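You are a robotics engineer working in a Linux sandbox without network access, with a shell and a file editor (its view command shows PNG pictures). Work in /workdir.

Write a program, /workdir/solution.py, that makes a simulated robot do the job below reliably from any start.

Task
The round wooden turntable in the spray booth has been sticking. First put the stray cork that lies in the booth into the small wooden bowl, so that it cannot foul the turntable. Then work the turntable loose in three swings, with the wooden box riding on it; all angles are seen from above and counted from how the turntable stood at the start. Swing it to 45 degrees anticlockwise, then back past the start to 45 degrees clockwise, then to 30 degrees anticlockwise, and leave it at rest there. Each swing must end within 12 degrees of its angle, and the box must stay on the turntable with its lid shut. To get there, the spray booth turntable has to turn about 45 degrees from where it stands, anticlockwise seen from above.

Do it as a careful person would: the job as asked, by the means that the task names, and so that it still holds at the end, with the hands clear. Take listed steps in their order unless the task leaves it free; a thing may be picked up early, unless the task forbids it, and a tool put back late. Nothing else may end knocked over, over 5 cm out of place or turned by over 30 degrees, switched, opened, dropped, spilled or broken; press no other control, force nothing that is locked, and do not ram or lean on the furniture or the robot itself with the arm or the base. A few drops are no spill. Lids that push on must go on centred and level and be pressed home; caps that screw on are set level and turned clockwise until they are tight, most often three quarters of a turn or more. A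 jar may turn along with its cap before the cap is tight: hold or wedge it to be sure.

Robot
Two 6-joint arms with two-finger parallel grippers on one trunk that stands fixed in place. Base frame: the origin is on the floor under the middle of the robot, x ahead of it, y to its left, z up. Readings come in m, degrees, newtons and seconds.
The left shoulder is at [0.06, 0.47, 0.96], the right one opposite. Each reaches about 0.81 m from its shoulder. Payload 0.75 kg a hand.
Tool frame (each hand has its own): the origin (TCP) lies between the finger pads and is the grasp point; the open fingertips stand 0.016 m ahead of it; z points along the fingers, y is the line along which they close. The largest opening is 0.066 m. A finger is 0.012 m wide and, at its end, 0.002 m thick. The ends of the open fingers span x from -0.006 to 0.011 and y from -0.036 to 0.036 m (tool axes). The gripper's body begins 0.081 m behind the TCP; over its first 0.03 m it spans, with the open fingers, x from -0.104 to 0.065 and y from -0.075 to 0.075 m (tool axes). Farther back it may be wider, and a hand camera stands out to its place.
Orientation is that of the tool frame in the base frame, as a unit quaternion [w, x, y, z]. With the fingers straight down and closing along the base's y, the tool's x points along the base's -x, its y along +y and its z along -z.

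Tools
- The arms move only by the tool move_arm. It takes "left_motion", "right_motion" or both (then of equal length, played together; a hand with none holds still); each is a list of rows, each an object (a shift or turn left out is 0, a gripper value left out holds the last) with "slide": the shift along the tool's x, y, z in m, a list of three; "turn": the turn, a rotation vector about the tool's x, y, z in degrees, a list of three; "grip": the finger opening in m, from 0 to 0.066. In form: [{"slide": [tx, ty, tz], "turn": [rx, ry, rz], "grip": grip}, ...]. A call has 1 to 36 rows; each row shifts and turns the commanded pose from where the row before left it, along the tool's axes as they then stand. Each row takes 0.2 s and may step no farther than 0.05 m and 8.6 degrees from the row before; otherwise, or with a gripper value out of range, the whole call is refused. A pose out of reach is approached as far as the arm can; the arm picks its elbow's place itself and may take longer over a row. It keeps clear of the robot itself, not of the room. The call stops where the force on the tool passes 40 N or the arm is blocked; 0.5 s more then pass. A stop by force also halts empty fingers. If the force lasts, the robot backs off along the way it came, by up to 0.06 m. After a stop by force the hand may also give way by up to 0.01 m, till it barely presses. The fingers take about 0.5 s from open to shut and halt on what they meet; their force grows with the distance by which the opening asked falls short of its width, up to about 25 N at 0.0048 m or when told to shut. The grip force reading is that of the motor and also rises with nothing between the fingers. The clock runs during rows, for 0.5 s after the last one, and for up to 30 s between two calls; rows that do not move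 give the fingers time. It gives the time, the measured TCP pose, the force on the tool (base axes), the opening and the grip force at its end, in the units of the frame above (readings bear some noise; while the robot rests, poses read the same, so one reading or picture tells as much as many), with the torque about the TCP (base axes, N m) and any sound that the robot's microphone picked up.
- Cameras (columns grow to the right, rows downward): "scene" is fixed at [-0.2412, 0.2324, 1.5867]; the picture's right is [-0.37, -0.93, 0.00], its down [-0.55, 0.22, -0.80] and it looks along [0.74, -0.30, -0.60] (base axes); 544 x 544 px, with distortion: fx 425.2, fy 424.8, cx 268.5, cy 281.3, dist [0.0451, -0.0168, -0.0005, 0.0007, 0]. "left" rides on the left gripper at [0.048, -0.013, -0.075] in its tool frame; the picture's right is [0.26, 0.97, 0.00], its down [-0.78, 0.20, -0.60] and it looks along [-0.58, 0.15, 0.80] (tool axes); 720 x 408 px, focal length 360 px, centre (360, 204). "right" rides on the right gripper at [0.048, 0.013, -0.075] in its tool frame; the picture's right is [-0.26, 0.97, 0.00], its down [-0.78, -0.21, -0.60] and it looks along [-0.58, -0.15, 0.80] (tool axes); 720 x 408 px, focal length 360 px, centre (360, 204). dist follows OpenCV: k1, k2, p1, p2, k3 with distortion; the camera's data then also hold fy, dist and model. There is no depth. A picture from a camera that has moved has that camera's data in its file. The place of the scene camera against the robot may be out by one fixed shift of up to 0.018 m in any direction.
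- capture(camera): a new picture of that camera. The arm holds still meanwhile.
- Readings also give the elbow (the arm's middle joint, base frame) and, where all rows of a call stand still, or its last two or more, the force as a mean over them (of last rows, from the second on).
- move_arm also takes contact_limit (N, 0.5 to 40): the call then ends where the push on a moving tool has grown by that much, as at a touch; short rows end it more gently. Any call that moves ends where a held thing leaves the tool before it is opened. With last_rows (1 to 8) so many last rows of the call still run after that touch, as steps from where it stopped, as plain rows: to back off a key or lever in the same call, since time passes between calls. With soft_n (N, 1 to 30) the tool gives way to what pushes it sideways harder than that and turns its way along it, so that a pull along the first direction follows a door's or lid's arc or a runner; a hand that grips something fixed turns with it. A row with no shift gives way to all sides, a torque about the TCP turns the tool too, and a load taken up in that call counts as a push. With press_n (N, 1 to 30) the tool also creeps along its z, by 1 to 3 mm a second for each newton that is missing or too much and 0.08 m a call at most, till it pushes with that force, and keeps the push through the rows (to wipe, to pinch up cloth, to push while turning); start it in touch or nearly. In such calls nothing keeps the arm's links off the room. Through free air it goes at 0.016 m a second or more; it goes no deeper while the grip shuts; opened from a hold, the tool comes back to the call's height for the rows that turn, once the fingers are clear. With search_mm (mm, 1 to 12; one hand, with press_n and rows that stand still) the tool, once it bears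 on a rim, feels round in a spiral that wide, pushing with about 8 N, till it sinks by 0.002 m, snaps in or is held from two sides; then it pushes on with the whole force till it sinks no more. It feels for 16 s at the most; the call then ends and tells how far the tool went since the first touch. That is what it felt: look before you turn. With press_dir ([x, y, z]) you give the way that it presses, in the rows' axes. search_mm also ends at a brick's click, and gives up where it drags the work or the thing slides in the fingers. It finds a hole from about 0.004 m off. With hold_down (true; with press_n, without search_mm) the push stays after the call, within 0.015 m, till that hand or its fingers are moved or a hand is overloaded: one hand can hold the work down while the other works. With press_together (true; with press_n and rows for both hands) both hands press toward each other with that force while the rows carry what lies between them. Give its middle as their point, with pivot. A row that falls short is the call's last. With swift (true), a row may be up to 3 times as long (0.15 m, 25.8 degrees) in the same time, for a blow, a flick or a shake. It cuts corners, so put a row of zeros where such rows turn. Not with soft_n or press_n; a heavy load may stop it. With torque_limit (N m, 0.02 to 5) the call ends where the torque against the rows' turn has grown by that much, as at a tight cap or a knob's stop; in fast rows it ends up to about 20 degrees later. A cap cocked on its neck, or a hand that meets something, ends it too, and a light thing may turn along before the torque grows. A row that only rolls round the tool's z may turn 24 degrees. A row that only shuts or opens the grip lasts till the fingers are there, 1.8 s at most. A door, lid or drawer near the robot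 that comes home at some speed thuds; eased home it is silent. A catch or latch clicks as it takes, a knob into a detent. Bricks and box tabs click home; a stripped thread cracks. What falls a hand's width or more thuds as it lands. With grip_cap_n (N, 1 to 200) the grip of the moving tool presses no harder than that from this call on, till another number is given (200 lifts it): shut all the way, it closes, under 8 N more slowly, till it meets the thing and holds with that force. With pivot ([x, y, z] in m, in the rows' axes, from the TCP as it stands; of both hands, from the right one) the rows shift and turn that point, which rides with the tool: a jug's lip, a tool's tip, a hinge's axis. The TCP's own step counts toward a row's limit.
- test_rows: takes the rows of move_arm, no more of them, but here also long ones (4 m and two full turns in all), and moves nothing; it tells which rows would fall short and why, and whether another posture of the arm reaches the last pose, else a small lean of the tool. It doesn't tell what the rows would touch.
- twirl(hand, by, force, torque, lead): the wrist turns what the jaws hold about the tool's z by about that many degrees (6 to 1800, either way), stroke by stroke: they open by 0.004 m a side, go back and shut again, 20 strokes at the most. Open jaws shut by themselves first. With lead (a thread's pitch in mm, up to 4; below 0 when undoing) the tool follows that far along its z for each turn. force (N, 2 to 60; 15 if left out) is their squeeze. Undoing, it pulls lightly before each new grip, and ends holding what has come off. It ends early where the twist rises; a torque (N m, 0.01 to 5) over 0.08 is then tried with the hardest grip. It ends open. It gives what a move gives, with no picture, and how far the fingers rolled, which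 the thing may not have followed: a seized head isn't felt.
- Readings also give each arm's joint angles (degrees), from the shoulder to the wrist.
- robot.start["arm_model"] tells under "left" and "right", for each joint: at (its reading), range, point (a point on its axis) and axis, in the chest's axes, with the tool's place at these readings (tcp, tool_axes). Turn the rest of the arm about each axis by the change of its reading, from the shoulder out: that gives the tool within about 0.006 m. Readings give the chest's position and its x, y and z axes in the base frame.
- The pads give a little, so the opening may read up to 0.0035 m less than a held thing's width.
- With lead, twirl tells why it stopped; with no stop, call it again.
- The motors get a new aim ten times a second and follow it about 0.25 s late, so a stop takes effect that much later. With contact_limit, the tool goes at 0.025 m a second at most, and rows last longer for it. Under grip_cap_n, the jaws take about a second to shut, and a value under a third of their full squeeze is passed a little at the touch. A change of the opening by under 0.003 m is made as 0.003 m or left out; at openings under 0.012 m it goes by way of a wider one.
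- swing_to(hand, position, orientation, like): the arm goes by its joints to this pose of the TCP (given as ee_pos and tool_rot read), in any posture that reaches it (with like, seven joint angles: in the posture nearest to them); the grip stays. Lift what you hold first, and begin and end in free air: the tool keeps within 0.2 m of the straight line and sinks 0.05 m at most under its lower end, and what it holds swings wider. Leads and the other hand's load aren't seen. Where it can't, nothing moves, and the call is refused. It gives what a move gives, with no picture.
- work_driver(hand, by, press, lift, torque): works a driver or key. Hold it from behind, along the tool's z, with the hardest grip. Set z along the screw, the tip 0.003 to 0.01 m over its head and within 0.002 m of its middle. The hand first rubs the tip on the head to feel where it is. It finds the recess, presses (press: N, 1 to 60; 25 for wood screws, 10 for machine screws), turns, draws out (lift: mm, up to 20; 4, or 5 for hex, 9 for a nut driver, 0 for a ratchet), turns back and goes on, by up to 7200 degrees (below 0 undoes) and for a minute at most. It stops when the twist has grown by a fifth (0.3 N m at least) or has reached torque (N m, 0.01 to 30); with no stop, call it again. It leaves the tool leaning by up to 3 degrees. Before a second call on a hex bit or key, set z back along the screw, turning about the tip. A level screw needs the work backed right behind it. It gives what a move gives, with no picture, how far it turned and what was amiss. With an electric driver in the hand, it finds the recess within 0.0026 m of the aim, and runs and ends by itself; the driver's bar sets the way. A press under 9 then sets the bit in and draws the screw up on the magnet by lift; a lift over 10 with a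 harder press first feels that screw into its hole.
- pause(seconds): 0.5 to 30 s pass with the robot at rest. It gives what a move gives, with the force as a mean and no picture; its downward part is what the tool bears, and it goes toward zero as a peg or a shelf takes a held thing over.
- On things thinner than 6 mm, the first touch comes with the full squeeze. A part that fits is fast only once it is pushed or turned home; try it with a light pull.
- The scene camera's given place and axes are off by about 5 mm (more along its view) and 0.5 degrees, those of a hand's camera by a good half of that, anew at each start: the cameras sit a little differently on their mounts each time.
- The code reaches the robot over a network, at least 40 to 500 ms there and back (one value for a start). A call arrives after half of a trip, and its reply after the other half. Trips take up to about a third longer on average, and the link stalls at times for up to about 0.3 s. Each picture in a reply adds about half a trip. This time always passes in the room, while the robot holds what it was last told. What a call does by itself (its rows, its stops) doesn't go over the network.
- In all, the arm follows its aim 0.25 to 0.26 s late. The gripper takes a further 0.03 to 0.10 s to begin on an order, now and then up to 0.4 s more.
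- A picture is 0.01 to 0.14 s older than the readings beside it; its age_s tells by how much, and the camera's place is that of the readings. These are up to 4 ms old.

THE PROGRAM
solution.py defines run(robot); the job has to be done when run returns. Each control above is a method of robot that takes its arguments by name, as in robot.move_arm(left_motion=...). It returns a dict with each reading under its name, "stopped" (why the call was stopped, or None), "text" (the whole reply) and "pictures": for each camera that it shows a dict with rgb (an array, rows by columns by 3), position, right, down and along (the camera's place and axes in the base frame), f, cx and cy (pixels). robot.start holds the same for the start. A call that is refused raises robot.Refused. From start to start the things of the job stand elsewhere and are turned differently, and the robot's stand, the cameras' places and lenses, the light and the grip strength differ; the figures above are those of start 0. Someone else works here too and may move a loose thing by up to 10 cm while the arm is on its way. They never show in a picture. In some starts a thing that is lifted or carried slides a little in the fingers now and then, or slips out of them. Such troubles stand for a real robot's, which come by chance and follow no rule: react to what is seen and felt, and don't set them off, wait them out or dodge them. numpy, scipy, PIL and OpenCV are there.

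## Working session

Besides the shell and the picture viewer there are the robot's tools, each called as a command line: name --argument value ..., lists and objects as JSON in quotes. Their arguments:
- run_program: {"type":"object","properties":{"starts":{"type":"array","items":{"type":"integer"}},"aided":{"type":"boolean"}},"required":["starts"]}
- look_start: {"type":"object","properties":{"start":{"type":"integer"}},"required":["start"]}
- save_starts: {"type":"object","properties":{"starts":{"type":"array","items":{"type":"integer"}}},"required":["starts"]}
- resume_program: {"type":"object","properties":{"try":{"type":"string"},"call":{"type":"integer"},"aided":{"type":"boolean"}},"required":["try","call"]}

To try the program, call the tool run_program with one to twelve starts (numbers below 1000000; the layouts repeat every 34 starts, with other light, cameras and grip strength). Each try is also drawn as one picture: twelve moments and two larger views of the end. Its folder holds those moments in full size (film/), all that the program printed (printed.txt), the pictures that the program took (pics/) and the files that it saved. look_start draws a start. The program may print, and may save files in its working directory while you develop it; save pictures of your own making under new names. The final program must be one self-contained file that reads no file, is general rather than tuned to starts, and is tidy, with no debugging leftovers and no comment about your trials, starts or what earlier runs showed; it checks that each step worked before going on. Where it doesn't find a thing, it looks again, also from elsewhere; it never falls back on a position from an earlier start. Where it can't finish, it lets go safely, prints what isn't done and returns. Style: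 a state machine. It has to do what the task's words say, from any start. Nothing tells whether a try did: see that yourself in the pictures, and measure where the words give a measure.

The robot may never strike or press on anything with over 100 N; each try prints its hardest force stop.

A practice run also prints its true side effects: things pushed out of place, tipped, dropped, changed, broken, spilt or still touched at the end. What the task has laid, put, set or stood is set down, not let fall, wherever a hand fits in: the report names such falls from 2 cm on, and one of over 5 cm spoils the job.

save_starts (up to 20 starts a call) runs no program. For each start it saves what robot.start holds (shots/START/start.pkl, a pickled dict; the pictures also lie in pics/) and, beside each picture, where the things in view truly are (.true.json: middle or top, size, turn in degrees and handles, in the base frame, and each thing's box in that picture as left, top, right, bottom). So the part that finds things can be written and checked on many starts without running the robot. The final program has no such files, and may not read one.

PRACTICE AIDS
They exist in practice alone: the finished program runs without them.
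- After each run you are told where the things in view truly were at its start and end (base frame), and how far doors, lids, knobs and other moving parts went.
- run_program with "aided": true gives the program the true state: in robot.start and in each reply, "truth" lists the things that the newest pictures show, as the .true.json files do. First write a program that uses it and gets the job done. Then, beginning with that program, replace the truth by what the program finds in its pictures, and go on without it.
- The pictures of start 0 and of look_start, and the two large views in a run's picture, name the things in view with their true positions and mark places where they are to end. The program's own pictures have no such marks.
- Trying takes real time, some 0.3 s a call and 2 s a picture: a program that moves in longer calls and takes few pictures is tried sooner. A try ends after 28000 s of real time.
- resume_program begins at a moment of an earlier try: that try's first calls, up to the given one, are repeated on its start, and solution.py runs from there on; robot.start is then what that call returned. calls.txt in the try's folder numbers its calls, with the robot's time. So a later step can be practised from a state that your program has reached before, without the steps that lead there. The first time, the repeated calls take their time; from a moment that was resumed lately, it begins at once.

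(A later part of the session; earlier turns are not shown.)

```bash
cd /workdir/dev; cat build.sh; cat p1_vision.py
```

```text
#!/bin/bash
cd /workdir/dev
cat p1_vision.py p2_arm.py p3_job.py > sol.py
if [ "$1" = final ]; then cp sol.py ../solution.py; else cat sol.py devtail.py > ../solution.py; fi
python3 -c "import ast;ast.parse(open('/workdir/solution.py').read()); import sol; print('ok')"
"""Put the cork into the bowl, then work the spray booth turntable loose in three swings.

The left hand does the job. It finds things by fitting their known outlines to its pictures, so
that close work is measured from the hand itself. It turns the disc with its shut fingertips
pressed on the top near the rim, and reads the angle off the box that rides on it.
"""
from collections import namedtuple

import cv2
import numpy as np
from scipy.ndimage import gaussian_filter1d, map_coordinates
from scipy.spatial.transform import Rotation

SWINGS = (45.0, -45.0, 30.0)
SWING_LIMIT = 12.0

# Sizes of the booth and its things (m). Heights are in the base frame.
FLOOR = 0.872
BOOTH_FRONT, BOOTH_BACK, BOOTH_SIDE = 0.30, 0.30, 0.385  # from the turntable's axis
DISC_RADIUS, DISC_UNDER, DISC_TOP = 0.16, 0.900, 0.918
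BOX_SIZE, BOX_RADIUS = np.array([0.102, 0.132, 0.083]), 0.085
BOWL_RADIUS, BOWL_HEIGHT, BOWL_BASE = 0.0575, 0.037, 0.007
CORK_HEIGHT = 0.030
UP = np.array([0.0, 0.0, 1.0])


# ---------------------------------------------------------------- geometry

def turn(axis, degrees):
    return Rotation.from_euler(axis, degrees, degrees=True).as_matrix()


def level(degrees):
    """The level unit vector that points this way."""
    return np.array([np.cos(np.radians(degrees)), np.sin(np.radians(degrees)), 0.0])


def bearing(vector):
    return np.degrees(np.arctan2(vector[1], vector[0]))


def apart(a, b):
    """Distance as seen from above."""
    return np.linalg.norm((np.asarray(a) - b)[..., :2], axis=-1)


def at_height(point, z):
    return np.array([point[0], point[1], z])


def wrap(degrees, period):
    return (degrees + period / 2) % period - period / 2


def lathe(profile, sides):
    """Points on a round body, given as (radius, height) pairs."""
    ring = np.array([level(a) for a in np.arange(sides) * 360 / sides])
    return np.vstack([radius * ring + height * UP for radius, height in profile])


def grid(*ranges):
    return np.stack(np.meshgrid(*ranges, indexing="ij"), -1).reshape(-1, len(ranges))


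def span(half, step):
    count = int(round(half / step))
    return np.arange(-count, count + 1) * step


# A shape's points are given from its reference place, which rests at the given height.
# Its load is the room taken by what rides on it and may hide its outline.
Shape = namedtuple("Shape", "points height radius load", defaults=[None])
DISC = Shape(lathe([(DISC_RADIUS, 0), (DISC_RADIUS, DISC_UNDER - DISC_TOP)], 48),
             DISC_TOP, DISC_RADIUS, lathe([(BOX_RADIUS, 0), (BOX_RADIUS, BOX_SIZE[2])], 12))
BOWL = Shape(lathe([(BOWL_RADIUS, 0), (0.0545, -0.012), (0.047, -0.026), (0.033, -BOWL_HEIGHT)], 24),
             FLOOR + BOWL_HEIGHT, BOWL_RADIUS)
CORK = Shape(lathe([(0.0158, -CORK_HEIGHT / 2), (0.0127, CORK_HEIGHT / 2)], 16),
             FLOOR + CORK_HEIGHT / 2, 0.018)
BOX_CORNERS = grid([-0.5, 0.5], [-0.5, 0.5], [0, 1]) * BOX_SIZE

# Where the fingers show in the left hand's picture (px), open and on the cork.
OPEN_FINGERS = ([(0, 124), (251, 101), (250, 137), (110, 408), (0, 408)],
                [(486, 161), (720, 285), (720, 408), (513, 408), (471, 188)])
HOLDING_FINGERS = ([(0, 144), (110, 160), (318, 118), (320, 150), (217, 408), (0, 408)],
                   [(438, 152), (585, 260), (720, 290), (720, 408), (437, 408), (420, 215)])


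# ---------------------------------------------------------------- seeing

class View:
    """A picture with its camera, a map of how wooden each pixel looks, and what is hidden."""

    def __init__(self, picture, fingers=()):
        self.origin = np.array(picture["position"], float)
        self.axes = np.array([picture[name] for name in ("right", "down", "along")], float)
        self.focal = np.array([picture["f"], picture.get("fy", picture["f"])])
        self.centre = np.array([picture["cx"], picture["cy"]])
        self.radial = np.array(picture.get("dist", (0.0, 0.0)), float)[:2]
        rgb = cv2.GaussianBlur(np.asarray(picture["rgb"], np.float32), (0, 0), 1.0)
        red, green, blue = np.moveaxis(rgb, 2, 0)
        # The booth is grey, so the cooler pixels tell the camera's colour cast.
        cast = np.percentile(((red + 3) / (blue + 3))[red >= np.percentile(red, 40)], 15)
        self.wood = (red - min(cast, 1.25) * blue) / (red + 90)
        self.light = np.log(red + 40)
        self.edges = red - min(cast, 1.25) * blue + 0.15 * red
        self.ruddy = (red - green) / (red + 90)
        self.hidden = np.zeros(red.shape, np.uint8)
        for finger in fingers:
            self.hide(finger, 10)

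    def hide(self, pixels, margin):
        polygon = [np.clip(pixels, -5000, 5000).astype(np.int32)]
        cv2.fillPoly(self.hidden, polygon, 1)
        cv2.polylines(self.hidden, polygon, True, 1, 2 * margin)

    def hide_body(self, points, margin):
        points = points[self.depth(points) > 0.02]
        if len(points) > 2:
            self.hide(cv2.convexHull(self.project(points).astype(np.float32))[:, 0], margin)

    def depth(self, points):
        return (points - self.origin) @ self.axes[2]

    def project(self, points):
        local = (points - self.origin) @ self.axes.T
        flat = local[..., :2] / np.maximum(local[..., 2:], 0.01)
        square = np.minimum((flat ** 2).sum(-1, keepdims=True), 1.5)
        return flat * (1 + square * (self.radial[0] + square * self.radial[1])) * self.focal + self.centre

    def sample(self, image, pixels):
        return map_coordinates(image, [pixels[..., 1], pixels[..., 0]], order=1, mode="nearest")

    def shows(self, pixels):
        rows, columns = self.hidden.shape
        x, y = np.moveaxis(np.round(pixels).astype(int), -1, 0)
        inside = (x > 1) & (x < columns - 2) & (y > 1) & (y < rows - 2)
        return inside & (self.hidden[np.clip(y, 0, rows - 1), np.clip(x, 0, columns - 1)] == 0)

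    def scale(self, places):
        """Pixels to a metre at these places."""
        return self.focal[0] / np.maximum(self.depth(places), 0.03)

    def outline(self, shape, places, count):
        """For a convex shape at each place: pixels round its silhouette, their outward normals,
        and which of them its load leaves free."""
        normals = lathe([(1, 0)], 2 * count)[:, :2]
        rays = normals[::2]
        corners = self.project(places[:, None] + shape.points)
        middle = corners.mean(1, keepdims=True)
        support = ((corners - middle) @ normals.T).max(1)
        lengths = support[:, None] / np.maximum(rays @ normals.T, 1e-6)
        pixels = middle + lengths.min(2)[..., None] * rays
        free = np.ones(pixels.shape[:2], bool)
        if shape.load is not None:
            load = (self.project(places[:, None] + shape.load) @ rays.T).max(1, keepdims=True)
            free = (pixels @ rays.T > load).any(2)
        return pixels, normals[lengths.argmin(2)], free

    def grounded(self, place, height):
        """The place at a known height, by range and bearing, which a nodding camera leaves true."""
        ray = place - self.origin
        reach = np.sqrt(max(ray @ ray - (height - self.origin[2]) ** 2, 1e-6))
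        return at_height(self.origin + reach * level(bearing(ray)), height)

    def straighten(self, place, height):
        """Nod the camera till this place lies at its known height; gives the place then."""
        true = self.grounded(place, height)
        nod = Rotation.align_vectors([true - self.origin], [place - self.origin])[0]
        self.axes = self.axes @ nod.as_matrix().T
        return true


def outline_match(view, shape, places, width, count=24):
    """For each place, how much of the visible outline has wood within and none without, and how
    much of the outline is visible. The two sides are compared this far (m) from the outline."""
    pixels, normals, free = view.outline(shape, places, count)
    offset = normals * np.maximum(width * view.scale(places), 2.0)[:, None, None]
    visible = free & view.shows(pixels - offset) & view.shows(pixels + offset)
    within, without = view.sample(view.wood, pixels - offset), view.sample(view.wood, pixels + offset)
    contrast = np.clip((within - without) / (0.025 + 0.3 * np.maximum(within, 0)), 0, 1)
    contrast *= np.clip((within - 0.04) / 0.04, 0, 1)
    return (contrast * visible).sum(1) / np.maximum(visible.sum(1), 1), visible.mean(1)


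def fit_outline(view, shape, place, width, height_doubt):
    """Shift a body till its outline lies on the picture's edges, looked for within width (m)."""
    start = place = np.array(place, float)
    probes = np.vstack([np.zeros(3), 0.001 * np.eye(3)])
    for narrowing in (1.0, 1.0, 0.6, 0.6, 0.35, 0.35):
        pixels, normals, free = view.outline(shape, place + probes, 64)
        slopes = np.einsum("kij,ij->ik", pixels[1:] - pixels[0], normals[0]) / 0.001
        half = int(np.clip(narrowing * width * view.scale(place), 3, 40))
        steps = np.arange(-half, half + 1.0)
        lines = pixels[0][:, None] + steps[:, None] * normals[0][:, None]
        fall = -gaussian_filter1d(view.sample(view.edges, lines), 1.0, order=1, mode="nearest")
        fall = np.maximum(fall, 0) * view.shows(lines)
        strength = fall.max(1) * (free[0] & view.shows(pixels[0]))
        peak = (fall * (1 - 0.5 * (steps / half) ** 2)).argmax(1)
        close = fall * (np.abs(steps - steps[peak][:, None]) <= 1)
        misses = (close @ steps) / (close.sum(1) + 1e-9)
        trust = np.minimum(strength / (np.percentile(strength, 85) + 1e-9), 1) ** 2
        prior = np.diag(1 / np.array([0.05, 0.05, height_doubt]))
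        shift = np.zeros(3)
        for _ in range(4):
            weight = np.sqrt(trust / (1 + ((misses - slopes @ shift) / (0.3 * half)) ** 2)) / 4
            shift = np.linalg.lstsq(np.vstack([slopes * weight[:, None], prior]),
                                    np.r_[misses * weight, prior @ (start - place)], rcond=None)[0]
        place = place + shift
    return place


Sighting = namedtuple("Sighting", "place match visible")


def find(view, shape, near, within, allowed=None, least_visible=0.4):
    """Look for a thing within this distance of a place. Gives where it seems to be, or None."""
    step = np.clip(shape.radius / 9, 0.004, 0.012)
    # A camera that points a few degrees off makes far things seem too high or too low.
    doubt = 0.004 + 0.06 * apart(near, view.origin)
    rises = span(doubt, 0.012) if shape.radius > 0.03 else [0.0]
    places = grid(span(within, step), span(within, step), rises) + at_height(near, shape.height)
    keep = (apart(places, near) <= within) & (view.depth(places) > 0.05)
    if allowed is not None:
        keep &= allowed(places)
    places = places[keep]
    rough = view.project(places[:, None] + 0.6 * shape.points[::7])
    wooden = (view.sample(view.wood, rough) > 0.07) & view.shows(rough)
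    places = places[wooden.mean(1) > least_visible / 2]
    if not len(places):
        return None
    parts = [outline_match(view, shape, part, step)
             for part in np.array_split(places, len(places) // 2000 + 1)]
    match, visible = np.concatenate(parts, axis=1)
    merit = (match - 0.4) * visible * (visible > 0.8 * least_visible)
    best = None
    for _ in range(4):
        if merit.max() < 0.06:
            break
        seed = places[merit.argmax()]
        merit[apart(places, seed) < 0.5 * shape.radius] = 0
        place = fit_outline(view, shape, seed, 1.5 * step, doubt)
        (fits,), (shown,) = outline_match(view, shape, place[None], 0.5 * step, 48)
        if fits > 0.6 and shown >= least_visible and abs(place[2] - shape.height) < 0.012 + 2 * doubt:
            if best is None or (fits - 0.4) * shown > (best.match - 0.4) * best.visible:
                best = Sighting(place, fits, shown)
    return best


def cork_shape(heading):
    """The cork upright, or on its side with its axis along this heading."""
    if heading is None:
        return CORK
    return CORK._replace(points=CORK.points @ (turn("z", heading) @ turn("y", 96)).T)


def cork_attitude(view, place):
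    """The place and heading (None if upright) at which the cork's outline fits best."""
    fits = []
    for heading in (None, *range(0, 360, 20)):
        shape = cork_shape(heading)
        fitted = fit_outline(view, shape, place, 0.005, 0.01)
        pixels, normals, _ = view.outline(shape, fitted[None], 64)
        offset = normals[0] * max(0.0008 * view.scale(fitted), 1.5)
        fall = view.sample(view.edges, pixels[0] - offset) - view.sample(view.edges, pixels[0] + offset)
        sharpness = np.mean(np.sqrt(np.maximum(fall, 0)) * view.shows(pixels[0]))
        fits.append((sharpness * (1.05 if heading is None else 1), len(fits), fitted, heading))
    return max(fits)[2:]


def box_match(view, place, yaws, shifts, blur):
    """How well the box's visible edges lie on the picture's, for each yaw and shift."""
    layers = [cv2.GaussianBlur(layer, (0, 0), blur) for layer in (0.25 * view.light, view.wood)]
    slopes = [(cv2.Sobel(layer, -1, 1, 0) * blur / 8, cv2.Sobel(layer, -1, 0, 1) * blur / 8)
              for layer in layers]
    along = np.linspace(0.1, 0.9, 7)[:, None]
    scores = []
    for yaw in yaws:
        corners = BOX_CORNERS[[0, 2, 6, 4]] @ turn("z", yaw).T + place
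        facing = (view.origin - (corners + np.roll(corners, -1, 0)) / 2)
        facing = (facing * (corners + np.roll(corners, -1, 0) - 2 * place)).sum(1) > 0
        ends = []
        for k in range(4):
            a, b, rise = corners[k], corners[(k + 1) % 4], BOX_SIZE[2] * UP
            ends.append((a + rise, b + rise))
            if facing[k]:
                ends.append((a, b))
            if facing[k] != facing[k - 1]:
                ends.append((a, a + rise))
        points = np.array([a + along * (b - a) for a, b in ends])
        pixels = view.project(points + shifts[:, None, None])
        tangent = pixels[:, :, -1:] - pixels[:, :, :1]
        tangent /= np.linalg.norm(tangent, axis=-1, keepdims=True)
        across = [view.sample(dx, pixels) * tangent[..., 1] - view.sample(dy, pixels) * tangent[..., 0]
                  for dx, dy in slopes]
        scores.append((np.tanh(np.hypot(*across) / 0.012) * view.shows(pixels)).mean((1, 2)))
    return np.array(scores)


BoxSighting = namedtuple("BoxSighting", "place yaw match")


def find_box(view, disc, within):
    """The box on the disc: its place and its yaw, which repeats every half turn; or None."""
    place, yaw = disc, 0.0
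    for yaw_span, yaw_step, half, step, blur in ((90, 5, within, 0.007, 2.5), (7, 1, 0.008, 0.002, 1.2)):
        yaws, shifts = yaw + span(yaw_span, yaw_step), grid(span(half, step), span(half, step), [0.0])
        scores = box_match(view, place, yaws, shifts, blur)
        i, j = np.unravel_index(scores.argmax(), scores.shape)
        place, yaw = place + shifts[j], yaws[i]
    return BoxSighting(place, yaw, scores.max()) if scores.max() > 0.4 else None
```

```bash
cd /workdir/dev; cat p2_arm.py
```

```text
# ---------------------------------------------------------------- moving

Pose = namedtuple("Pose", "position rotation")
FINGERS_DOWN = np.diag([-1.0, 1.0, -1.0])
OPEN = 0.066

# Friction leaves each joint this far (degrees) behind its aim, when it falls and when it rises.
LAG_FALLING = np.radians([-0.2, -1.6, -0.5, -0.15, -0.6, -0.2])
LAG_RISING = np.radians([0.2, 0.4, 0.6, 0.15, 0.1, 0.2])


class Stopped(Exception):
    """The robot ended a move early."""


def subdivide(poses, step, degrees=7.5):
    path = [poses[0]]
    for a, b in zip(poses, poses[1:]):
        shift, spin = b.position - a.position, Rotation.from_matrix(a.rotation.T @ b.rotation).as_rotvec()
        count = int(max(np.linalg.norm(shift) / step, np.degrees(np.linalg.norm(spin)) / degrees)) + 1
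        for part in np.arange(1, count + 1) / count:
            path.append(Pose(a.position + part * shift,
                             a.rotation @ Rotation.from_rotvec(part * spin).as_matrix()))
    return path


def rows_along(path):
    return [{"slide": (a.rotation.T @ (b.position - a.position)).tolist(),
             "turn": Rotation.from_matrix(a.rotation.T @ b.rotation).as_rotvec(degrees=True).tolist()}
            for a, b in zip(path, path[1:])]


class Arm:
    """One arm: what it can reach, and moves that allow for the friction of its joints."""

    def __init__(self, robot, side):
        self.robot, self.side, self.reading = robot, side, robot.start
        model = robot.start["arm_model"][side]
        chest, frame = np.array(robot.start["chest position"]), np.array(robot.start["chest axes"])
        self.joints = [i for i, (low, high) in enumerate(model["range"]) if high > low]
        self.rest = np.radians(model["at"])[self.joints]
        self.pivots = np.array(model["point"])[self.joints] @ frame + chest
        self.axes = np.array(model["axis"])[self.joints] @ frame
        self.tool = Pose(np.array(model["tcp"]) @ frame + chest,
                         Rotation.from_matrix((np.array(model["tool_axes"]) @ frame).T).as_matrix())
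        self.shoulder, elbow, wrist = self.pivots[[1, 2, 4]]
        self.upper, self.fore = np.linalg.norm(elbow - self.shoulder), np.linalg.norm(wrist - elbow)
        self.hand = np.linalg.norm(self.tool.position - wrist)
        self.lag = np.zeros(6)

    @property
    def pose(self):
        w, x, y, z = self.reading[self.side + "_tool_rot"]
        return Pose(np.array(self.reading[self.side + "_ee_pos"], float),
                    Rotation.from_quat([x, y, z, w]).as_matrix())

    @property
    def gap(self):
        return self.reading[self.side + "_finger_gap"]

    def heading(self, point):
        return bearing(point - self.shoulder)

    def posture(self, pose):
        """How far the arm is from being stretched out (m), and the wrist's bend (degrees)."""
        wrist = pose.position - self.hand * pose.rotation[:, 2] - self.shoulder
        length = np.linalg.norm(wrist)
        inner = np.arccos(min((self.fore ** 2 + length ** 2 - self.upper ** 2) / (2 * self.fore * length), 1))
        slope = np.arcsin(wrist[2] / length) - inner
        forearm = np.cos(slope) * level(bearing(wrist)) + np.sin(slope) * UP
        bend = np.degrees(np.arccos(np.clip(forearm @ pose.rotation[:, 2], -1, 1)))
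        return self.upper + self.fore - length, bend

    def leaning(self, point, lean, veer=0.0, roll=0.0):
        """The rotation with the fingers leaning away from the shoulder, or veering from that way."""
        return (turn("z", self.heading(point) + veer) @ turn("y", -lean) @ FINGERS_DOWN
                @ turn("z", -roll))

    def pose_at(self, point, lean, veer=0.0, roll=0.0):
        """A pose at this point that leans as told, or as much more as it takes to get there."""
        for lean in np.arange(lean, max(lean + 1, 72)):
            pose = Pose(np.array(point, float), self.leaning(point, lean, veer, roll))
            if self.posture(pose)[0] > 0.016:
                break
        return pose

    def shifted(self, point):
        """The present pose moved to this point, leaning further if it has to."""
        rotation, side = self.pose.rotation, level(self.heading(point) - 90)
        for extra in range(30):
            pose = Pose(np.array(point, float),
                        Rotation.from_rotvec(extra * side, degrees=True).as_matrix() @ rotation)
            if self.posture(pose)[0] > 0.014:
                break
        return pose

    def forward(self, angles):
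        """The tool's pose at these joint angles, and the Jacobian there."""
        rotation, shift, pivots, axes = np.eye(3), np.zeros(3), [], []
        for axis, pivot, angle in zip(self.axes, self.pivots, angles - self.rest):
            pivots.append(rotation @ pivot + shift)
            axes.append(rotation @ axis)
            rotation = rotation @ Rotation.from_rotvec(angle * axis).as_matrix()
            shift = pivots[-1] - rotation @ pivot
        position = rotation @ self.tool.position + shift
        jacobian = np.hstack([np.cross(axes, position - np.array(pivots)), axes]).T
        return Pose(position, rotation @ self.tool.rotation), jacobian

    def solve(self, pose, angles):
        for _ in range(8):
            now, jacobian = self.forward(angles)
            miss = np.r_[pose.position - now.position,
                         Rotation.from_matrix(pose.rotation @ now.rotation.T).as_rotvec()]
            angles = angles + np.linalg.solve(jacobian.T @ jacobian + 2e-4 * np.eye(6), jacobian.T @ miss)
        return angles, jacobian

    def aim(self, pose, jacobian):
        lead = jacobian @ self.lag
        return Pose(pose.position + lead[:3], Rotation.from_rotvec(lead[3:]).as_matrix() @ pose.rotation)

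    def play(self, rows, **options):
        for first in range(0, len(rows), 36):
            self.reading = self.robot.move_arm(**{self.side + "_motion": rows[first:first + 36]}, **options)
            if self.reading["stopped"]:
                self.lag = (LAG_FALLING + LAG_RISING) / 2
                raise Stopped(self.reading["stopped"])

    def move(self, *goals, step=0.04):
        """Go through these poses in straight lines, each joint aiming ahead by its lag."""
        path = subdivide([self.pose, *goals], step)
        angles = np.radians(self.reading[self.side + "_joint angles"])[self.joints]
        angles, jacobian = self.solve(path[0], angles)
        aims = [self.aim(path[0], jacobian)]
        for before, pose in zip(path, path[1:]):
            ahead, next_jacobian = self.solve(pose, angles)
            self.lag = np.clip(self.lag + 8 * (ahead - angles), LAG_FALLING, LAG_RISING)
            if len(aims) == 1:
                aims.append(self.aim(before, jacobian))
            angles, jacobian = ahead, next_jacobian
            aims.append(self.aim(pose, jacobian))
        self.play(rows_along(subdivide(aims, 0.049, 8.4)))

    def settle(self, goal, within, step=0.02):
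        """Go to a pose and correct till the readings are this near (m). Tells whether they are."""
        for _ in range(4):
            if np.linalg.norm(self.pose.position - goal.position) < within:
                return True
            self.move(goal, step=step)
        return np.linalg.norm(self.pose.position - goal.position) < 2 * within

    def grip(self, gap):
        self.play([{"grip": float(np.clip(gap, 0, OPEN))}])

    def press_along(self, force, poses=(), still_rows=0):
        """Press straight down while standing still or going through these poses."""
        rows = [{}] * still_rows + rows_along(subdivide([self.pose, *poses], 0.04))
        self.lag = LAG_RISING.copy()
        self.play(rows, press_n=force, press_dir=(self.pose.rotation.T @ -UP).tolist())


# ---------------------------------------------------------------- keeping clear

def finger_points(gap):
    """Points on the fingers' edges in the tool frame; the fingers flare towards their base."""
    z = np.arange(0.016, -0.082, -0.004)
    front = np.interp(-z, [-0.016, 0.038, 0.050, 0.081], [0.011, 0.022, 0.031, 0.035])
    outer = gap / 2 + np.interp(-z, [-0.016, 0.050], [0.003, 0.030])
    return np.vstack([np.c_[x, side * y, z] for x in (front, 0.005 - front)
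                      for y in (outer, np.full(len(z), gap / 2)) for side in (-1, 1)])


BODY_POINTS = np.vstack([
    grid(span(0.035, 0.035), span(0.075, 0.025), [-0.081, -0.111]),  # the rail
    grid([-0.104, -0.07], span(0.03, 0.03), [-0.081, -0.111]),  # the bracket
    grid([0.035, 0.065], [-0.028, 0.002], [-0.066, -0.09]),  # the camera
    lathe([(0.05, z) for z in (-0.14, -0.18, -0.22)], 8)])  # the wrist


def post_distance(points, centre, radius, bottom, top):
    """Distance from an upright cylinder, below 0 within it."""
    out = np.stack([apart(points, centre) - radius,
                    np.maximum(points[:, 2] - top, bottom - points[:, 2])])
    return np.linalg.norm(np.maximum(out, 0), axis=0) + np.minimum(out.max(0), 0)


def bowl_distance(points, bowl):
    """Distance from the bowl's wall."""
    height = points[:, 2] - bowl[2]
    radius = np.interp(height, [-0.030, -0.022, -0.012, 0], [0.035, 0.045, 0.051, 0.055])
    return np.hypot(apart(points, bowl) - radius, np.maximum(height, 0)) - 0.003


class Booth:
    """What is known of the booth. The spray can stands somewhere in its back right quarter."""

    def __init__(self):
        self.disc = self.box = self.bowl = None

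    def inside(self, places, margin):
        x, y = np.moveaxis((places - self.disc)[..., :2], -1, 0)
        return (x > margin - BOOTH_FRONT) & (x < BOOTH_BACK) & (np.abs(y) < BOOTH_SIDE - margin)

    def clearance(self, pose, gap):
        """The least distance of the hand from the fixed things, and from the bowl."""
        body = BODY_POINTS @ pose.rotation.T + pose.position
        points = np.vstack([body, finger_points(gap) @ pose.rotation.T + pose.position])
        x, y, z = (points - at_height(self.disc, FLOOR)).T
        distances = [body[:, 2].min() - FLOOR - 0.005,
                     np.maximum(BOOTH_SIDE - np.abs(y), -BOOTH_FRONT - x).min() - 0.005,
                     np.max([0.11 - x, y + 0.12, z - 0.2], axis=0).min() + 0.01,
                     post_distance(points, self.disc, DISC_RADIUS, DISC_UNDER, DISC_TOP).min()]
        if self.box is not None:
            top = DISC_TOP + BOX_SIZE[2]
            distances.append(post_distance(points, self.box.place, BOX_RADIUS, DISC_TOP, top).min() - 0.005)
        if self.bowl is not None:
            distances.append(bowl_distance(points, self.bowl).min())
        return min(distances)

    def way_round(self, start, end):
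        """Points from start to end that keep off the turntable."""
        points = np.linspace(start, end, int(apart(start, end) / 0.04) + 2)[1:]
        for point in points[:-1]:
            short = DISC_RADIUS + 0.04 - apart(point, self.disc)
            point += max(short, 0) * level(bearing(point - self.disc))
        return points
```

```bash
cd /workdir/dev; cat p3_job.py; cat devtail.py; cat util.py
```

```text
# ---------------------------------------------------------------- the job

SAFE_HEIGHT = 1.055  # the fingertips pass over the box
CARRY_HEIGHT = 0.963  # the held cork passes over the bowl's rim
PRESS_RADIUS, PRESS_LEAN, PRESS_FORCE = 0.132, 25, 8
# The gap between the fingers lies to the left of the way that the hand points.
LOOK_ROLL = -11
# Places to survey from: heading and distance from the shoulder, height, lean, roll.
SURVEY = [(-20, 0.29, 1.17, 0, 0), (-40, 0.29, 1.17, 0, 0), (-56, 0.29, 1.15, 0, 0), (0, 0.28, 1.15, 0, 5),
          (-30, 0.42, 1.17, 5, 0), (-38, 0.42, 1.13, 5, -22), (-8, 0.42, 1.15, 5, 15)]


class Job:
    """The state machine. Each state is a method that gives the next one, or None at the end."""

    VISITS = 6

    def __init__(self, robot):
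        self.robot, self.arm, self.booth = robot, Arm(robot, "left"), Booth()
        self.cork = None  # where it lies
        self.cork_heading = None  # the way of its axis, when it lies on its side
        self.held = None  # its shape and place in the tool frame, while it is held
        self.grasp_lean = 0
        self.cork_done = False
        self.angle = 0.0
        self.swings_left = list(SWINGS)
        self.faults = []

    def run(self):
        state, visits = self.clear_the_way, {}
        while state is not None:
            name = state.__name__
            visits[name] = visits.get(name, 0) + 1
            if visits[name] > self.VISITS:
                state = self.give_up(f"'{name}' did not succeed")
                continue
            try:
                state = state()
            except (Stopped, self.robot.Refused) as why:
                print(f"'{name}' was stopped: {why}")
                state = self.recover(state)

    # ---- looking and travelling

    def holding(self):
        return self.held is not None and 0.018 < self.arm.gap < 0.045

    def look(self):
        picture = self.robot.capture(camera="left")["pictures"]["left"]
        if self.holding():
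            return View(picture, HOLDING_FINGERS)
        return View(picture, OPEN_FINGERS)

    def open_hand(self):
        if self.arm.gap < OPEN - 0.003:
            self.arm.grip(OPEN)

    def rise(self):
        here = self.arm.pose.position
        if here[2] < SAFE_HEIGHT - 0.015:
            self.arm.settle(self.arm.shifted(at_height(here, SAFE_HEIGHT)), 0.015, step=0.03)

    def travel(self, goal, within=0.012):
        """Take the empty hand to a pose, over the top of whatever lies between."""
        gap = self.arm.gap
        way = subdivide([self.arm.pose, goal], 0.02)
        if self.booth.box is None or min(self.booth.clearance(pose, gap) for pose in way) < 0.03 \
                or (apart(way[0].position, goal.position) > 0.06 and way[0].position[2] < 0.97):
            self.rise()
            if goal.position[2] < SAFE_HEIGHT:
                lean = np.degrees(np.arccos(-goal.rotation[2, 2]))
                self.arm.move(self.arm.pose_at(at_height(goal.position, SAFE_HEIGHT), lean))
        self.arm.move(goal, step=0.03)
        self.arm.settle(goal, within)

    def look_at(self, place, back, height, lean):
        """A picture of a place from this far before it, in the gap between the fingers."""
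        point = at_height(place - back * level(self.arm.heading(place)), height)
        pose = self.arm.pose_at(point, lean, veer=LOOK_ROLL)
        while self.booth.clearance(pose, OPEN) < 0.025 and point[2] < SAFE_HEIGHT + 0.03:
            point = point + 0.015 * UP
            pose = self.arm.pose_at(point, lean, veer=LOOK_ROLL)
        self.travel(pose, 0.02)
        self.open_hand()
        return self.look()

    def survey(self, heading):
        """Pictures of the booth from one place after another, beginning near this heading."""
        for way, distance, height, lean, roll in sorted(SURVEY, key=lambda s: (s[1] > 0.3, abs(s[0] - heading))):
            point = at_height(self.arm.shoulder + distance * level(way), height)
            self.travel(self.arm.pose_at(point, lean, roll=LOOK_ROLL + roll), 0.03)
            self.open_hand()
            yield self.look()
        yield View(self.robot.capture(camera="scene")["pictures"]["scene"])

    def hide_known(self, view, shape, place):
        """Blank out a known thing where it shows in this picture."""
        doubt = 0.01 + 0.08 * apart(place, view.origin)
        seen = find(view, shape, place, doubt, least_visible=0.2)
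        points = shape.points if shape.load is None else np.vstack([shape.points, shape.load])
        view.hide_body(points + (seen.place if seen else place), 3)

    def find_on_floor(self, view, shape, near, within, least_visible):
        margin = shape.radius - 0.03

        def allowed(places):
            return self.booth.inside(places, margin) & (apart(places, self.booth.disc) > DISC_RADIUS + margin)

        self.hide_known(view, DISC, self.booth.disc)
        if shape is not BOWL:
            self.hide_known(view, BOWL, self.booth.bowl)
        return find(view, shape, near, within, allowed, least_visible)

    def see_bowl(self, guess):
        """Look at the bowl from near by and note its place. Gives the picture, or None."""
        for _ in range(3):
            view = self.look_at(guess, 0.12, 1.01, 15)
            seen = self.find_on_floor(view, BOWL, guess, 0.12, 0.35)
            if seen is None:
                return None
            place = self.ranged(seen.place, BOWL.height)
            moved, guess = apart(place, guess), place
            if moved < 0.03 and seen.visible > 0.6:
                break
        self.booth.bowl = guess
        return view

    def ranged(self, place, height):
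        """A seen place brought to its known height; its distance from the hand is the sure part."""
        hand = self.arm.pose.position
        reach = np.sqrt(max(np.sum((place - hand) ** 2) - (height - hand[2]) ** 2, 1e-6))
        return at_height(hand + reach * level(bearing(place - hand)), height)

    def see_box(self):
        """The box's place and yaw, from the same spot each time, or None."""
        for back, height in ((0.30, 1.19), (0.26, 1.15), (0.34, 1.17)):
            view = self.look_at(self.booth.disc, back, height, 5)
            seen = find(view, DISC, self.booth.disc, 0.06, least_visible=0.3)
            if seen is None:
                continue
            place = view.straighten(seen.place, DISC_TOP)
            box = find_box(view, place, 0.021)
            if box is None or box.match < 0.65:
                box = find_box(view, place, 0.105)
            if box is not None:
                return box._replace(place=box.place - place + self.booth.disc)
        return None

    # ---- states: getting ready

    def clear_the_way(self):
        """Draw the idle right hand out of the booth's mouth."""
        right = Arm(self.robot, "right")
        here = right.pose.position
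        if here[1] > -0.3:
            back, aside = np.array([0.17, here[1] - 0.03, 1.15]), np.array([0.17, -0.3, 1.15])
            right.move(right.pose_at(back, 0, roll=-30), right.pose_at(aside, 0))
        return self.find_disc

    def find_disc(self):
        for view in self.survey(-20):
            seen = find(view, DISC, self.arm.shoulder + 0.63 * level(-18), 0.25, least_visible=0.35)
            if seen is not None:
                self.booth.disc = view.grounded(seen.place, DISC_TOP)
                return self.centre_disc
        return self.give_up("the turntable was not found")

    def centre_disc(self):
        """Pin the axis down by its distance from the hand at two places near the rim."""
        hands, ranges = [], []
        for side in (-35, 35):
            point = self.rim_point(side, 0.2, 1.03)
            self.travel(self.arm.pose_at(point, 10, roll=LOOK_ROLL + side))
            seen = find(self.look(), DISC, self.booth.disc, 0.07, least_visible=0.2)
            if seen is None:
                return self.find_disc
            hands.append(self.arm.pose.position)
            ranges.append(self.ranged(seen.place, DISC_TOP))
        centre = np.mean(ranges, axis=0)
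        ways = np.array([level(bearing(centre - hand)) for hand in hands])
        misses = [apart(place, hand) - apart(centre, hand) for place, hand in zip(ranges, hands)]
        self.booth.disc = centre + np.linalg.solve(ways.T @ ways + 0.15 * np.eye(3), ways.T @ misses)
        self.booth.box = self.see_box()
        return self.find_bowl if self.booth.box is not None else self.find_disc

    # ---- states: the cork

    def find_bowl(self):
        self.booth.bowl = None
        for view in self.survey(-42):
            seen = self.find_on_floor(view, BOWL, self.booth.disc, 0.5, 0.5)
            if seen is not None and self.see_bowl(view.grounded(seen.place, BOWL.height)) is not None:
                return self.find_cork
        return self.give_up("the bowl was not found")

    def find_cork(self):
        for view in self.survey(-38 if self.cork is None else self.arm.heading(self.cork)):
            seen = self.find_on_floor(view, CORK, self.booth.disc, 0.5, 0.55)
            if seen is not None and self.see_cork(at_height(seen.place, CORK.height)):
                return self.take_cork
        return self.give_up("the cork was not found")

    def see_cork(self, guess):
        """Look at the cork from near by and note how it lies. Tells whether it is there."""
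        for _ in range(3):
            view = self.look_at(guess, 0.09, 0.99, 15)
            if not self.note_cork(view, guess, 0.11):
                return False
            moved, guess = apart(self.cork, guess), self.cork
            if moved < 0.03:
                break
        return True

    def note_cork(self, view, near, within):
        seen = self.find_on_floor(view, CORK, near, within, 0.5)
        if seen is not None:
            self.cork, self.cork_heading = cork_attitude(view, seen.place)
        return seen is not None

    def grasp_pose(self, lean, veer, roll):
        rotation = self.arm.leaning(self.cork, lean, veer, roll)
        height = np.clip(self.cork[2], CORK.height - 0.004, CORK.height + 0.006)
        above = 0.003 if self.cork_heading is None else 0.001
        return Pose(at_height(self.cork, height + above) - 0.008 * rotation[:, 2], rotation)

    def plan_grasp(self):
        """The lean, veer and roll that keep clearest, with the lean near that over the bowl."""
        over_bowl = self.arm.pose_at(at_height(self.booth.bowl, BOWL.height), 20)
        wanted = min(np.degrees(np.arccos(-over_bowl.rotation[2, 2])), 35)

        def cost(attitude):
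            lean, veer, roll = attitude
            pose = self.grasp_pose(*attitude)
            spare, bend = self.arm.posture(pose)
            room = min(self.booth.clearance(Pose(pose.position - d * pose.rotation[:, 2], pose.rotation), OPEN)
                       for d in (0, 0.025, 0.05))
            askew = 0
            if self.cork_heading is not None:
                askew = abs(wrap(bearing(pose.rotation[:, 1]) - self.cork_heading, 90))
            return (3000 * max(0.018 - room, 0) + 8000 * max(0.018 - spare, 0) + 2 * max(25 - bend, 0)
                    + 0.3 * abs(lean - wanted) + 0.2 * abs(veer) + 0.2 * abs(roll) + 0.5 * askew)

        return min(grid(np.arange(5, 61, 5), span(15, 15), span(60, 15)), key=cost)

    def take_cork(self):
        """Close in on the cork, looking again at each stage, and grip it."""
        attitude = self.plan_grasp()
        for stand_off in ((-0.025, 0, 0.075), (-0.005, 0, 0.04)):
            grasp, guess = self.grasp_pose(*attitude), self.cork
            self.travel_low(Pose(grasp.position - grasp.rotation @ stand_off, grasp.rotation))
            if not self.note_cork(self.look(), guess, 0.11):
                return self.find_cork
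            if apart(self.cork, guess) > 0.025:
                return self.take_cork if self.see_cork(self.cork) else self.find_cork
        if not self.arm.settle(self.grasp_pose(*attitude), 0.004, step=0.012):
            self.rise()
            return self.find_cork
        self.arm.grip(0)
        pose = self.arm.pose
        self.held = (cork_shape(self.cork_heading).points @ pose.rotation,
                     pose.rotation.T @ (self.cork - pose.position) * (1, 0, 1))
        self.grasp_lean, self.grasp_roll = attitude[0], attitude[2]
        return self.carry_cork if self.holding() else self.lost_cork

    def travel_low(self, goal):
        if apart(self.arm.pose.position, goal.position) > 0.1:
            self.travel(goal)
        self.arm.settle(goal, 0.005)

    def lost_cork(self):
        print("The cork is not in the hand; looking for it.")
        self.held = None
        self.rise()
        self.open_hand()
        return self.check_cork

    def carry_to(self, point, lean):
        """Carry the cork to a point, round the turntable. Tells whether it is still held."""
        here = self.arm.pose
        self.arm.settle(self.arm.shifted(at_height(here.position, CARRY_HEIGHT)), 0.008)
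        if self.holding():
            points = self.booth.way_round(at_height(here.position, CARRY_HEIGHT), at_height(point, CARRY_HEIGHT))
            self.arm.move(*[self.arm.pose_at(p, lean) for p in points], step=0.025)
        return self.holding()

    def look_holding(self):
        """A picture with the held cork blanked out; notes how it now sits in the fingers."""
        view, pose = self.look(), self.arm.pose
        points, offset = self.held
        shape = CORK._replace(points=points @ pose.rotation.T)
        place = pose.position + pose.rotation @ offset
        fitted = fit_outline(view, shape, place, 0.006, 0.01)
        if np.linalg.norm(fitted - place) < 0.012:
            place = fitted
            self.held = (points, pose.rotation.T @ (place - pose.position))
        view.hide_body(shape.points + place, 10)
        return view

    def carry_cork(self):
        """Bring the cork up to the bowl and see where the bowl is now."""
        bowl = self.booth.bowl
        if not self.carry_to(bowl - 0.07 * level(self.arm.heading(bowl)), self.grasp_lean):
            return self.lost_cork
        seen = self.find_on_floor(self.look_holding(), BOWL, bowl, 0.12, 0.2)
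        print("bowl held", seen)
        if seen is not None:
            self.booth.bowl = at_height(seen.place, np.clip(seen.place[2], BOWL.height - 0.005, BOWL.height + 0.008))
            if apart(self.booth.bowl, bowl) > 0.025:
                return self.carry_cork
        return self.set_down_cork

    def plan_release(self):
        """The pose that holds the cork lowest over the bowl's bottom with the fingers clear of it."""
        bowl, (points, offset) = self.booth.bowl, self.held
        fingers, options = finger_points(self.arm.gap + 0.009), []
        for lean, ahead in grid(np.arange(15, 71, 2.5), span(0.012, 0.004)):
            rotation = self.arm.leaning(bowl, lean)
            spot = bowl + ahead * level(self.arm.heading(bowl)) - rotation @ offset
            lowest = bowl[2] - BOWL_HEIGHT + BOWL_BASE - ((points + offset) @ rotation.T)[:, 2].min()
            for drop in np.arange(0.001, 0.03, 0.002):
                pose = Pose(at_height(spot, lowest + drop), rotation)
                if bowl_distance(fingers @ rotation.T + pose.position, bowl).min() > 0.004:
                    break
            spare = self.arm.posture(pose)[0]
            cost = (1000 * drop + 300 * abs(ahead) + 0.3 * abs(lean - self.grasp_lean)
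                    + 2000 * max(0.018 - spare, 0) + 5000 * max(0.004 - self.booth.clearance(pose, self.arm.gap), 0))
            options.append((cost, len(options), pose, lean, ahead, drop, spare))
        print("release", min(options)[3:])
        return min(options)[2]

    def set_down_cork(self):
        release = self.plan_release()
        lean = np.degrees(np.arccos(-release.rotation[2, 2]))
        self.arm.settle(self.arm.pose_at(at_height(release.position, CARRY_HEIGHT), lean), 0.006)
        if self.holding():
            self.arm.settle(Pose(release.position + 0.015 * UP, release.rotation), 0.004, step=0.012)
            self.arm.settle(release, 0.003, step=0.008)
        if not self.holding():
            return self.lost_cork
        self.arm.grip(self.arm.gap + 0.009)
        self.held, self.cork = None, self.booth.bowl
        self.arm.settle(self.arm.shifted(self.arm.pose.position + 0.04 * UP), 0.008, step=0.012)
        return self.check_cork

    def check_cork(self):
        view = self.see_bowl(self.booth.bowl)
        if view is None:
            return self.find_bowl
        self.cork_done = True
        return self.swing

    # ---- states: the turntable

    def rim_point(self, degrees, radius, height):
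        """A point over the turntable, this far round it from the side that faces the shoulder."""
        way = self.arm.heading(self.booth.disc) + 180 + degrees
        return at_height(self.booth.disc + radius * level(way), height)

    def swing(self):
        """Turn the disc by one stroke of the fingertips, then measure where it stands."""
        wanted = self.swings_left[0] - self.angle
        self.arm.grip(0)
        self.travel(self.arm.pose_at(self.rim_point(-wanted / 2, PRESS_RADIUS, DISC_TOP + 0.037), PRESS_LEAN), 0.005)
        self.arm.press_along(PRESS_FORCE, still_rows=12)
        touch = self.arm.pose.position
        print("touch", touch)
        angles = np.linspace(-wanted / 2, wanted / 2, int(abs(wanted) / 5) + 2)[1:]
        self.arm.press_along(PRESS_FORCE, [self.arm.pose_at(self.rim_point(a, PRESS_RADIUS, touch[2]), PRESS_LEAN)
                                           for a in angles])
        stroke = wrap(bearing(self.arm.pose.position - self.booth.disc) - bearing(touch - self.booth.disc), 360)
        box = self.see_box()
        turned = stroke + wrap(box.yaw - self.booth.box.yaw - stroke, 180)
        self.booth.box = box
        self.angle += turned
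        print("stroke", stroke, "turned", turned, "angle", self.angle, box)
        if (self.swings_left[0] - self.angle) * np.sign(wanted) < 5:
            self.swings_left.pop(0)
        return self.swing if self.swings_left else None

    # ---- states: trouble

    def recover(self, state):
        self.arm.play([{}, {}])
        if self.held is not None and not self.holding():
            return self.lost_cork
        return state

    def give_up(self, why):
        print("Not done:", why)
        return None


def run(robot):
    Job(robot).run()


_run = run
def run(robot):
    import pickle, io, contextlib, traceback, time
    log = [('start', robot.start)]; truth = {}; out = io.StringIO()
    class Spy:
        start, Refused = robot.start, robot.Refused
        def __getattr__(s, name):
            def call(**k):
                r = getattr(robot, name)(**k)
                st = [f.name for f in traceback.extract_stack() if f.name not in ('call','run','<module>','play','_run_code','_run_module_as_main')]
                tag = ('cap ' if name == 'capture' else 'move ') + '/'.join(st)
                log.append((tag, {**r, 'args': k}))
                if name == 'capture':
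                    for t in r.get('truth', []): truth[t['name']] = t
                    g = lambda n, k: truth.get(n, {}).get(k)
                    print(len(log)-1, tag, '| cork', g('bottle cork', 'centre'), g('bottle cork', 'tilt'), 'bowl', g('nut bowl', 'centre'), 'tt', g('spray booth turntable', 'now'))
                else:
                    print(len(log)-1, tag, r['left_ee_pos'], 'F', r['left_contact_force'], r['left_finger_gap'], r['stopped'] or '', 't', r['clock'])
                return r
            return call
    np.set_printoptions(precision=4, suppress=True, legacy='1.25')
    try:
        with contextlib.redirect_stdout(out):
            _run(Spy())
    finally:
        open('trace.txt', 'w').write(out.getvalue())
        pickle.dump(log, open('log.pkl', 'wb'))
        print('\n'.join(l[:150] for l in out.getvalue().splitlines() if not l[:1].isdigit() and not l.startswith('#')))
import pickle,json,numpy as np,cv2
def load(i):
    s=pickle.load(open(f'/workdir/shots/{i}/start.pkl','rb'))
    T={}
    for c in ['scene','left','right']:
        for t in json.load(open(f'/workdir/shots/{i}/pics/000_{c}.true.json'))['things']: T.setdefault(t['name'],t)
    return s,T
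def KD(p):
    K=np.array([[p['f'],0,p['cx']],[0,p.get('fy',p['f']),p['cy']],[0,0,1.]])
    return K,np.array(p.get('dist',np.zeros(5)),float)
def Rc(p): return np.array([p['right'],p['down'],p['along']],float)
def proj(p,X):
    K,D=KD(p); Xc=(np.atleast_2d(X)-p['position'])@Rc(p).T
    return cv2.projectPoints(Xc,np.zeros(3),np.zeros(3),K,D)[0][:,0]
def back(p,uv,z):
    K,D=KD(p); n=cv2.undistortPoints(np.array(uv,float).reshape(-1,1,2),K,D)[:,0]
    d=np.c_[n,np.ones(len(n))]@Rc(p)
    return p['position']+d*((z-p['position'][2])/d[:,2])[:,None]
def ortho(p,z,x0,x1,y0,y1,res=0.001):
    xs=np.arange(x1,x0,-res); ys=np.arange(y1,y0,-res)
    X,Y=np.meshgrid(xs,ys,indexing='ij')
    uv=proj(p,np.c_[X.ravel(),Y.ravel(),np.full(X.size,z)]).reshape(*X.shape,2).astype(np.float32)
    return cv2.remap(p['rgb'],uv[...,0],uv[...,1],cv2.INTER_LINEAR)
def circle(c,r,z,n=72):
    a=np.linspace(0,2*np.pi,n,endpoint=False); return np.c_[c[0]+r*np.cos(a),c[1]+r*np.sin(a),np.full(n,z)]
def drawpts(im,p,X,col,closed=True):
    X=np.asarray(X,float)
    ok=((X-p['position'])@p['along'])>0.02
    if ok.sum()<2: return
    uv=proj(p,X[ok]); 
    if np.abs(uv).max()>1e4: return
    cv2.polylines(im,[(uv*16).astype(np.int32)],closed,col,1,cv2.LINE_AA,4)
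def overlay(p,T):
    im=p['rgb'].copy()
    if 'spray booth turntable' in T:
        c=T['spray booth turntable']['pivot']; drawpts(im,p,circle(c,0.16,0.918),(0,255,0))
        drawpts(im,p,[[c[0]-0.3,c[1]+y,0.872] for y in np.linspace(-.385,.385,10)],(0,255,0),False)
    if 'nut bowl' in T: drawpts(im,p,circle(T['nut bowl']['centre'],0.057,0.909),(0,255,255))
    if 'bottle cork' in T: drawpts(im,p,circle(T['bottle cork']['centre'],0.016,0.872),(255,0,255))
    return im
def montage(ims,cols,path,scale=1.0):
    h=max(i.shape[0] for i in ims); w=max(i.shape[1] for i in ims)
    rows=(len(ims)+cols-1)//cols
    W=np.zeros((h*rows,w*cols,3),np.uint8)
    for k,i in enumerate(ims): W[h*(k//cols):h*(k//cols)+i.shape[0],w*(k%cols):w*(k%cols)+i.shape[1]]=i
    if scale!=1: W=cv2.resize(W,None,fx=scale,fy=scale,interpolation=cv2.INTER_AREA)
    cv2.imwrite(path,W[...,::-1])
def crop_fit(v,rgb,pts,place,size=400,pad=1.35,im=None):
    px,_,_=v.outline(pts,np.array(place)[None],64); px=px[0]
    c=(px.max(0)+px.min(0))/2; h=(px.max(0)-px.min(0)).max()/2*pad; k=size/(2*h)
    M=np.array([[k,0,size/2-k*c[0]],[0,k,size/2-k*c[1]]])
    im=cv2.warpAffine((255*(rgb/255.)**0.7).astype(np.uint8),M,(size,size),flags=cv2.INTER_CUBIC)
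    for q in px:
        cv2.circle(im,tuple(((q*k+M[:,2])*16).astype(int).tolist()),20,(0,255,0) if v.shows(q) else (255,0,0),-1,cv2.LINE_AA,4)
    return im
def pics(run):
    L=pickle.load(open(f'/workdir/runs/{run}/log.pkl','rb')); T={}; out=[]; last={}
    for t,r in L:
        last={**last,**r}
        for x in r.get('truth',[]): T[x['name']]=x
        for c,p in r.get('pictures',{}).items():
            if c!='right': out.append((t,c,p,dict(T),last))
    return out
```

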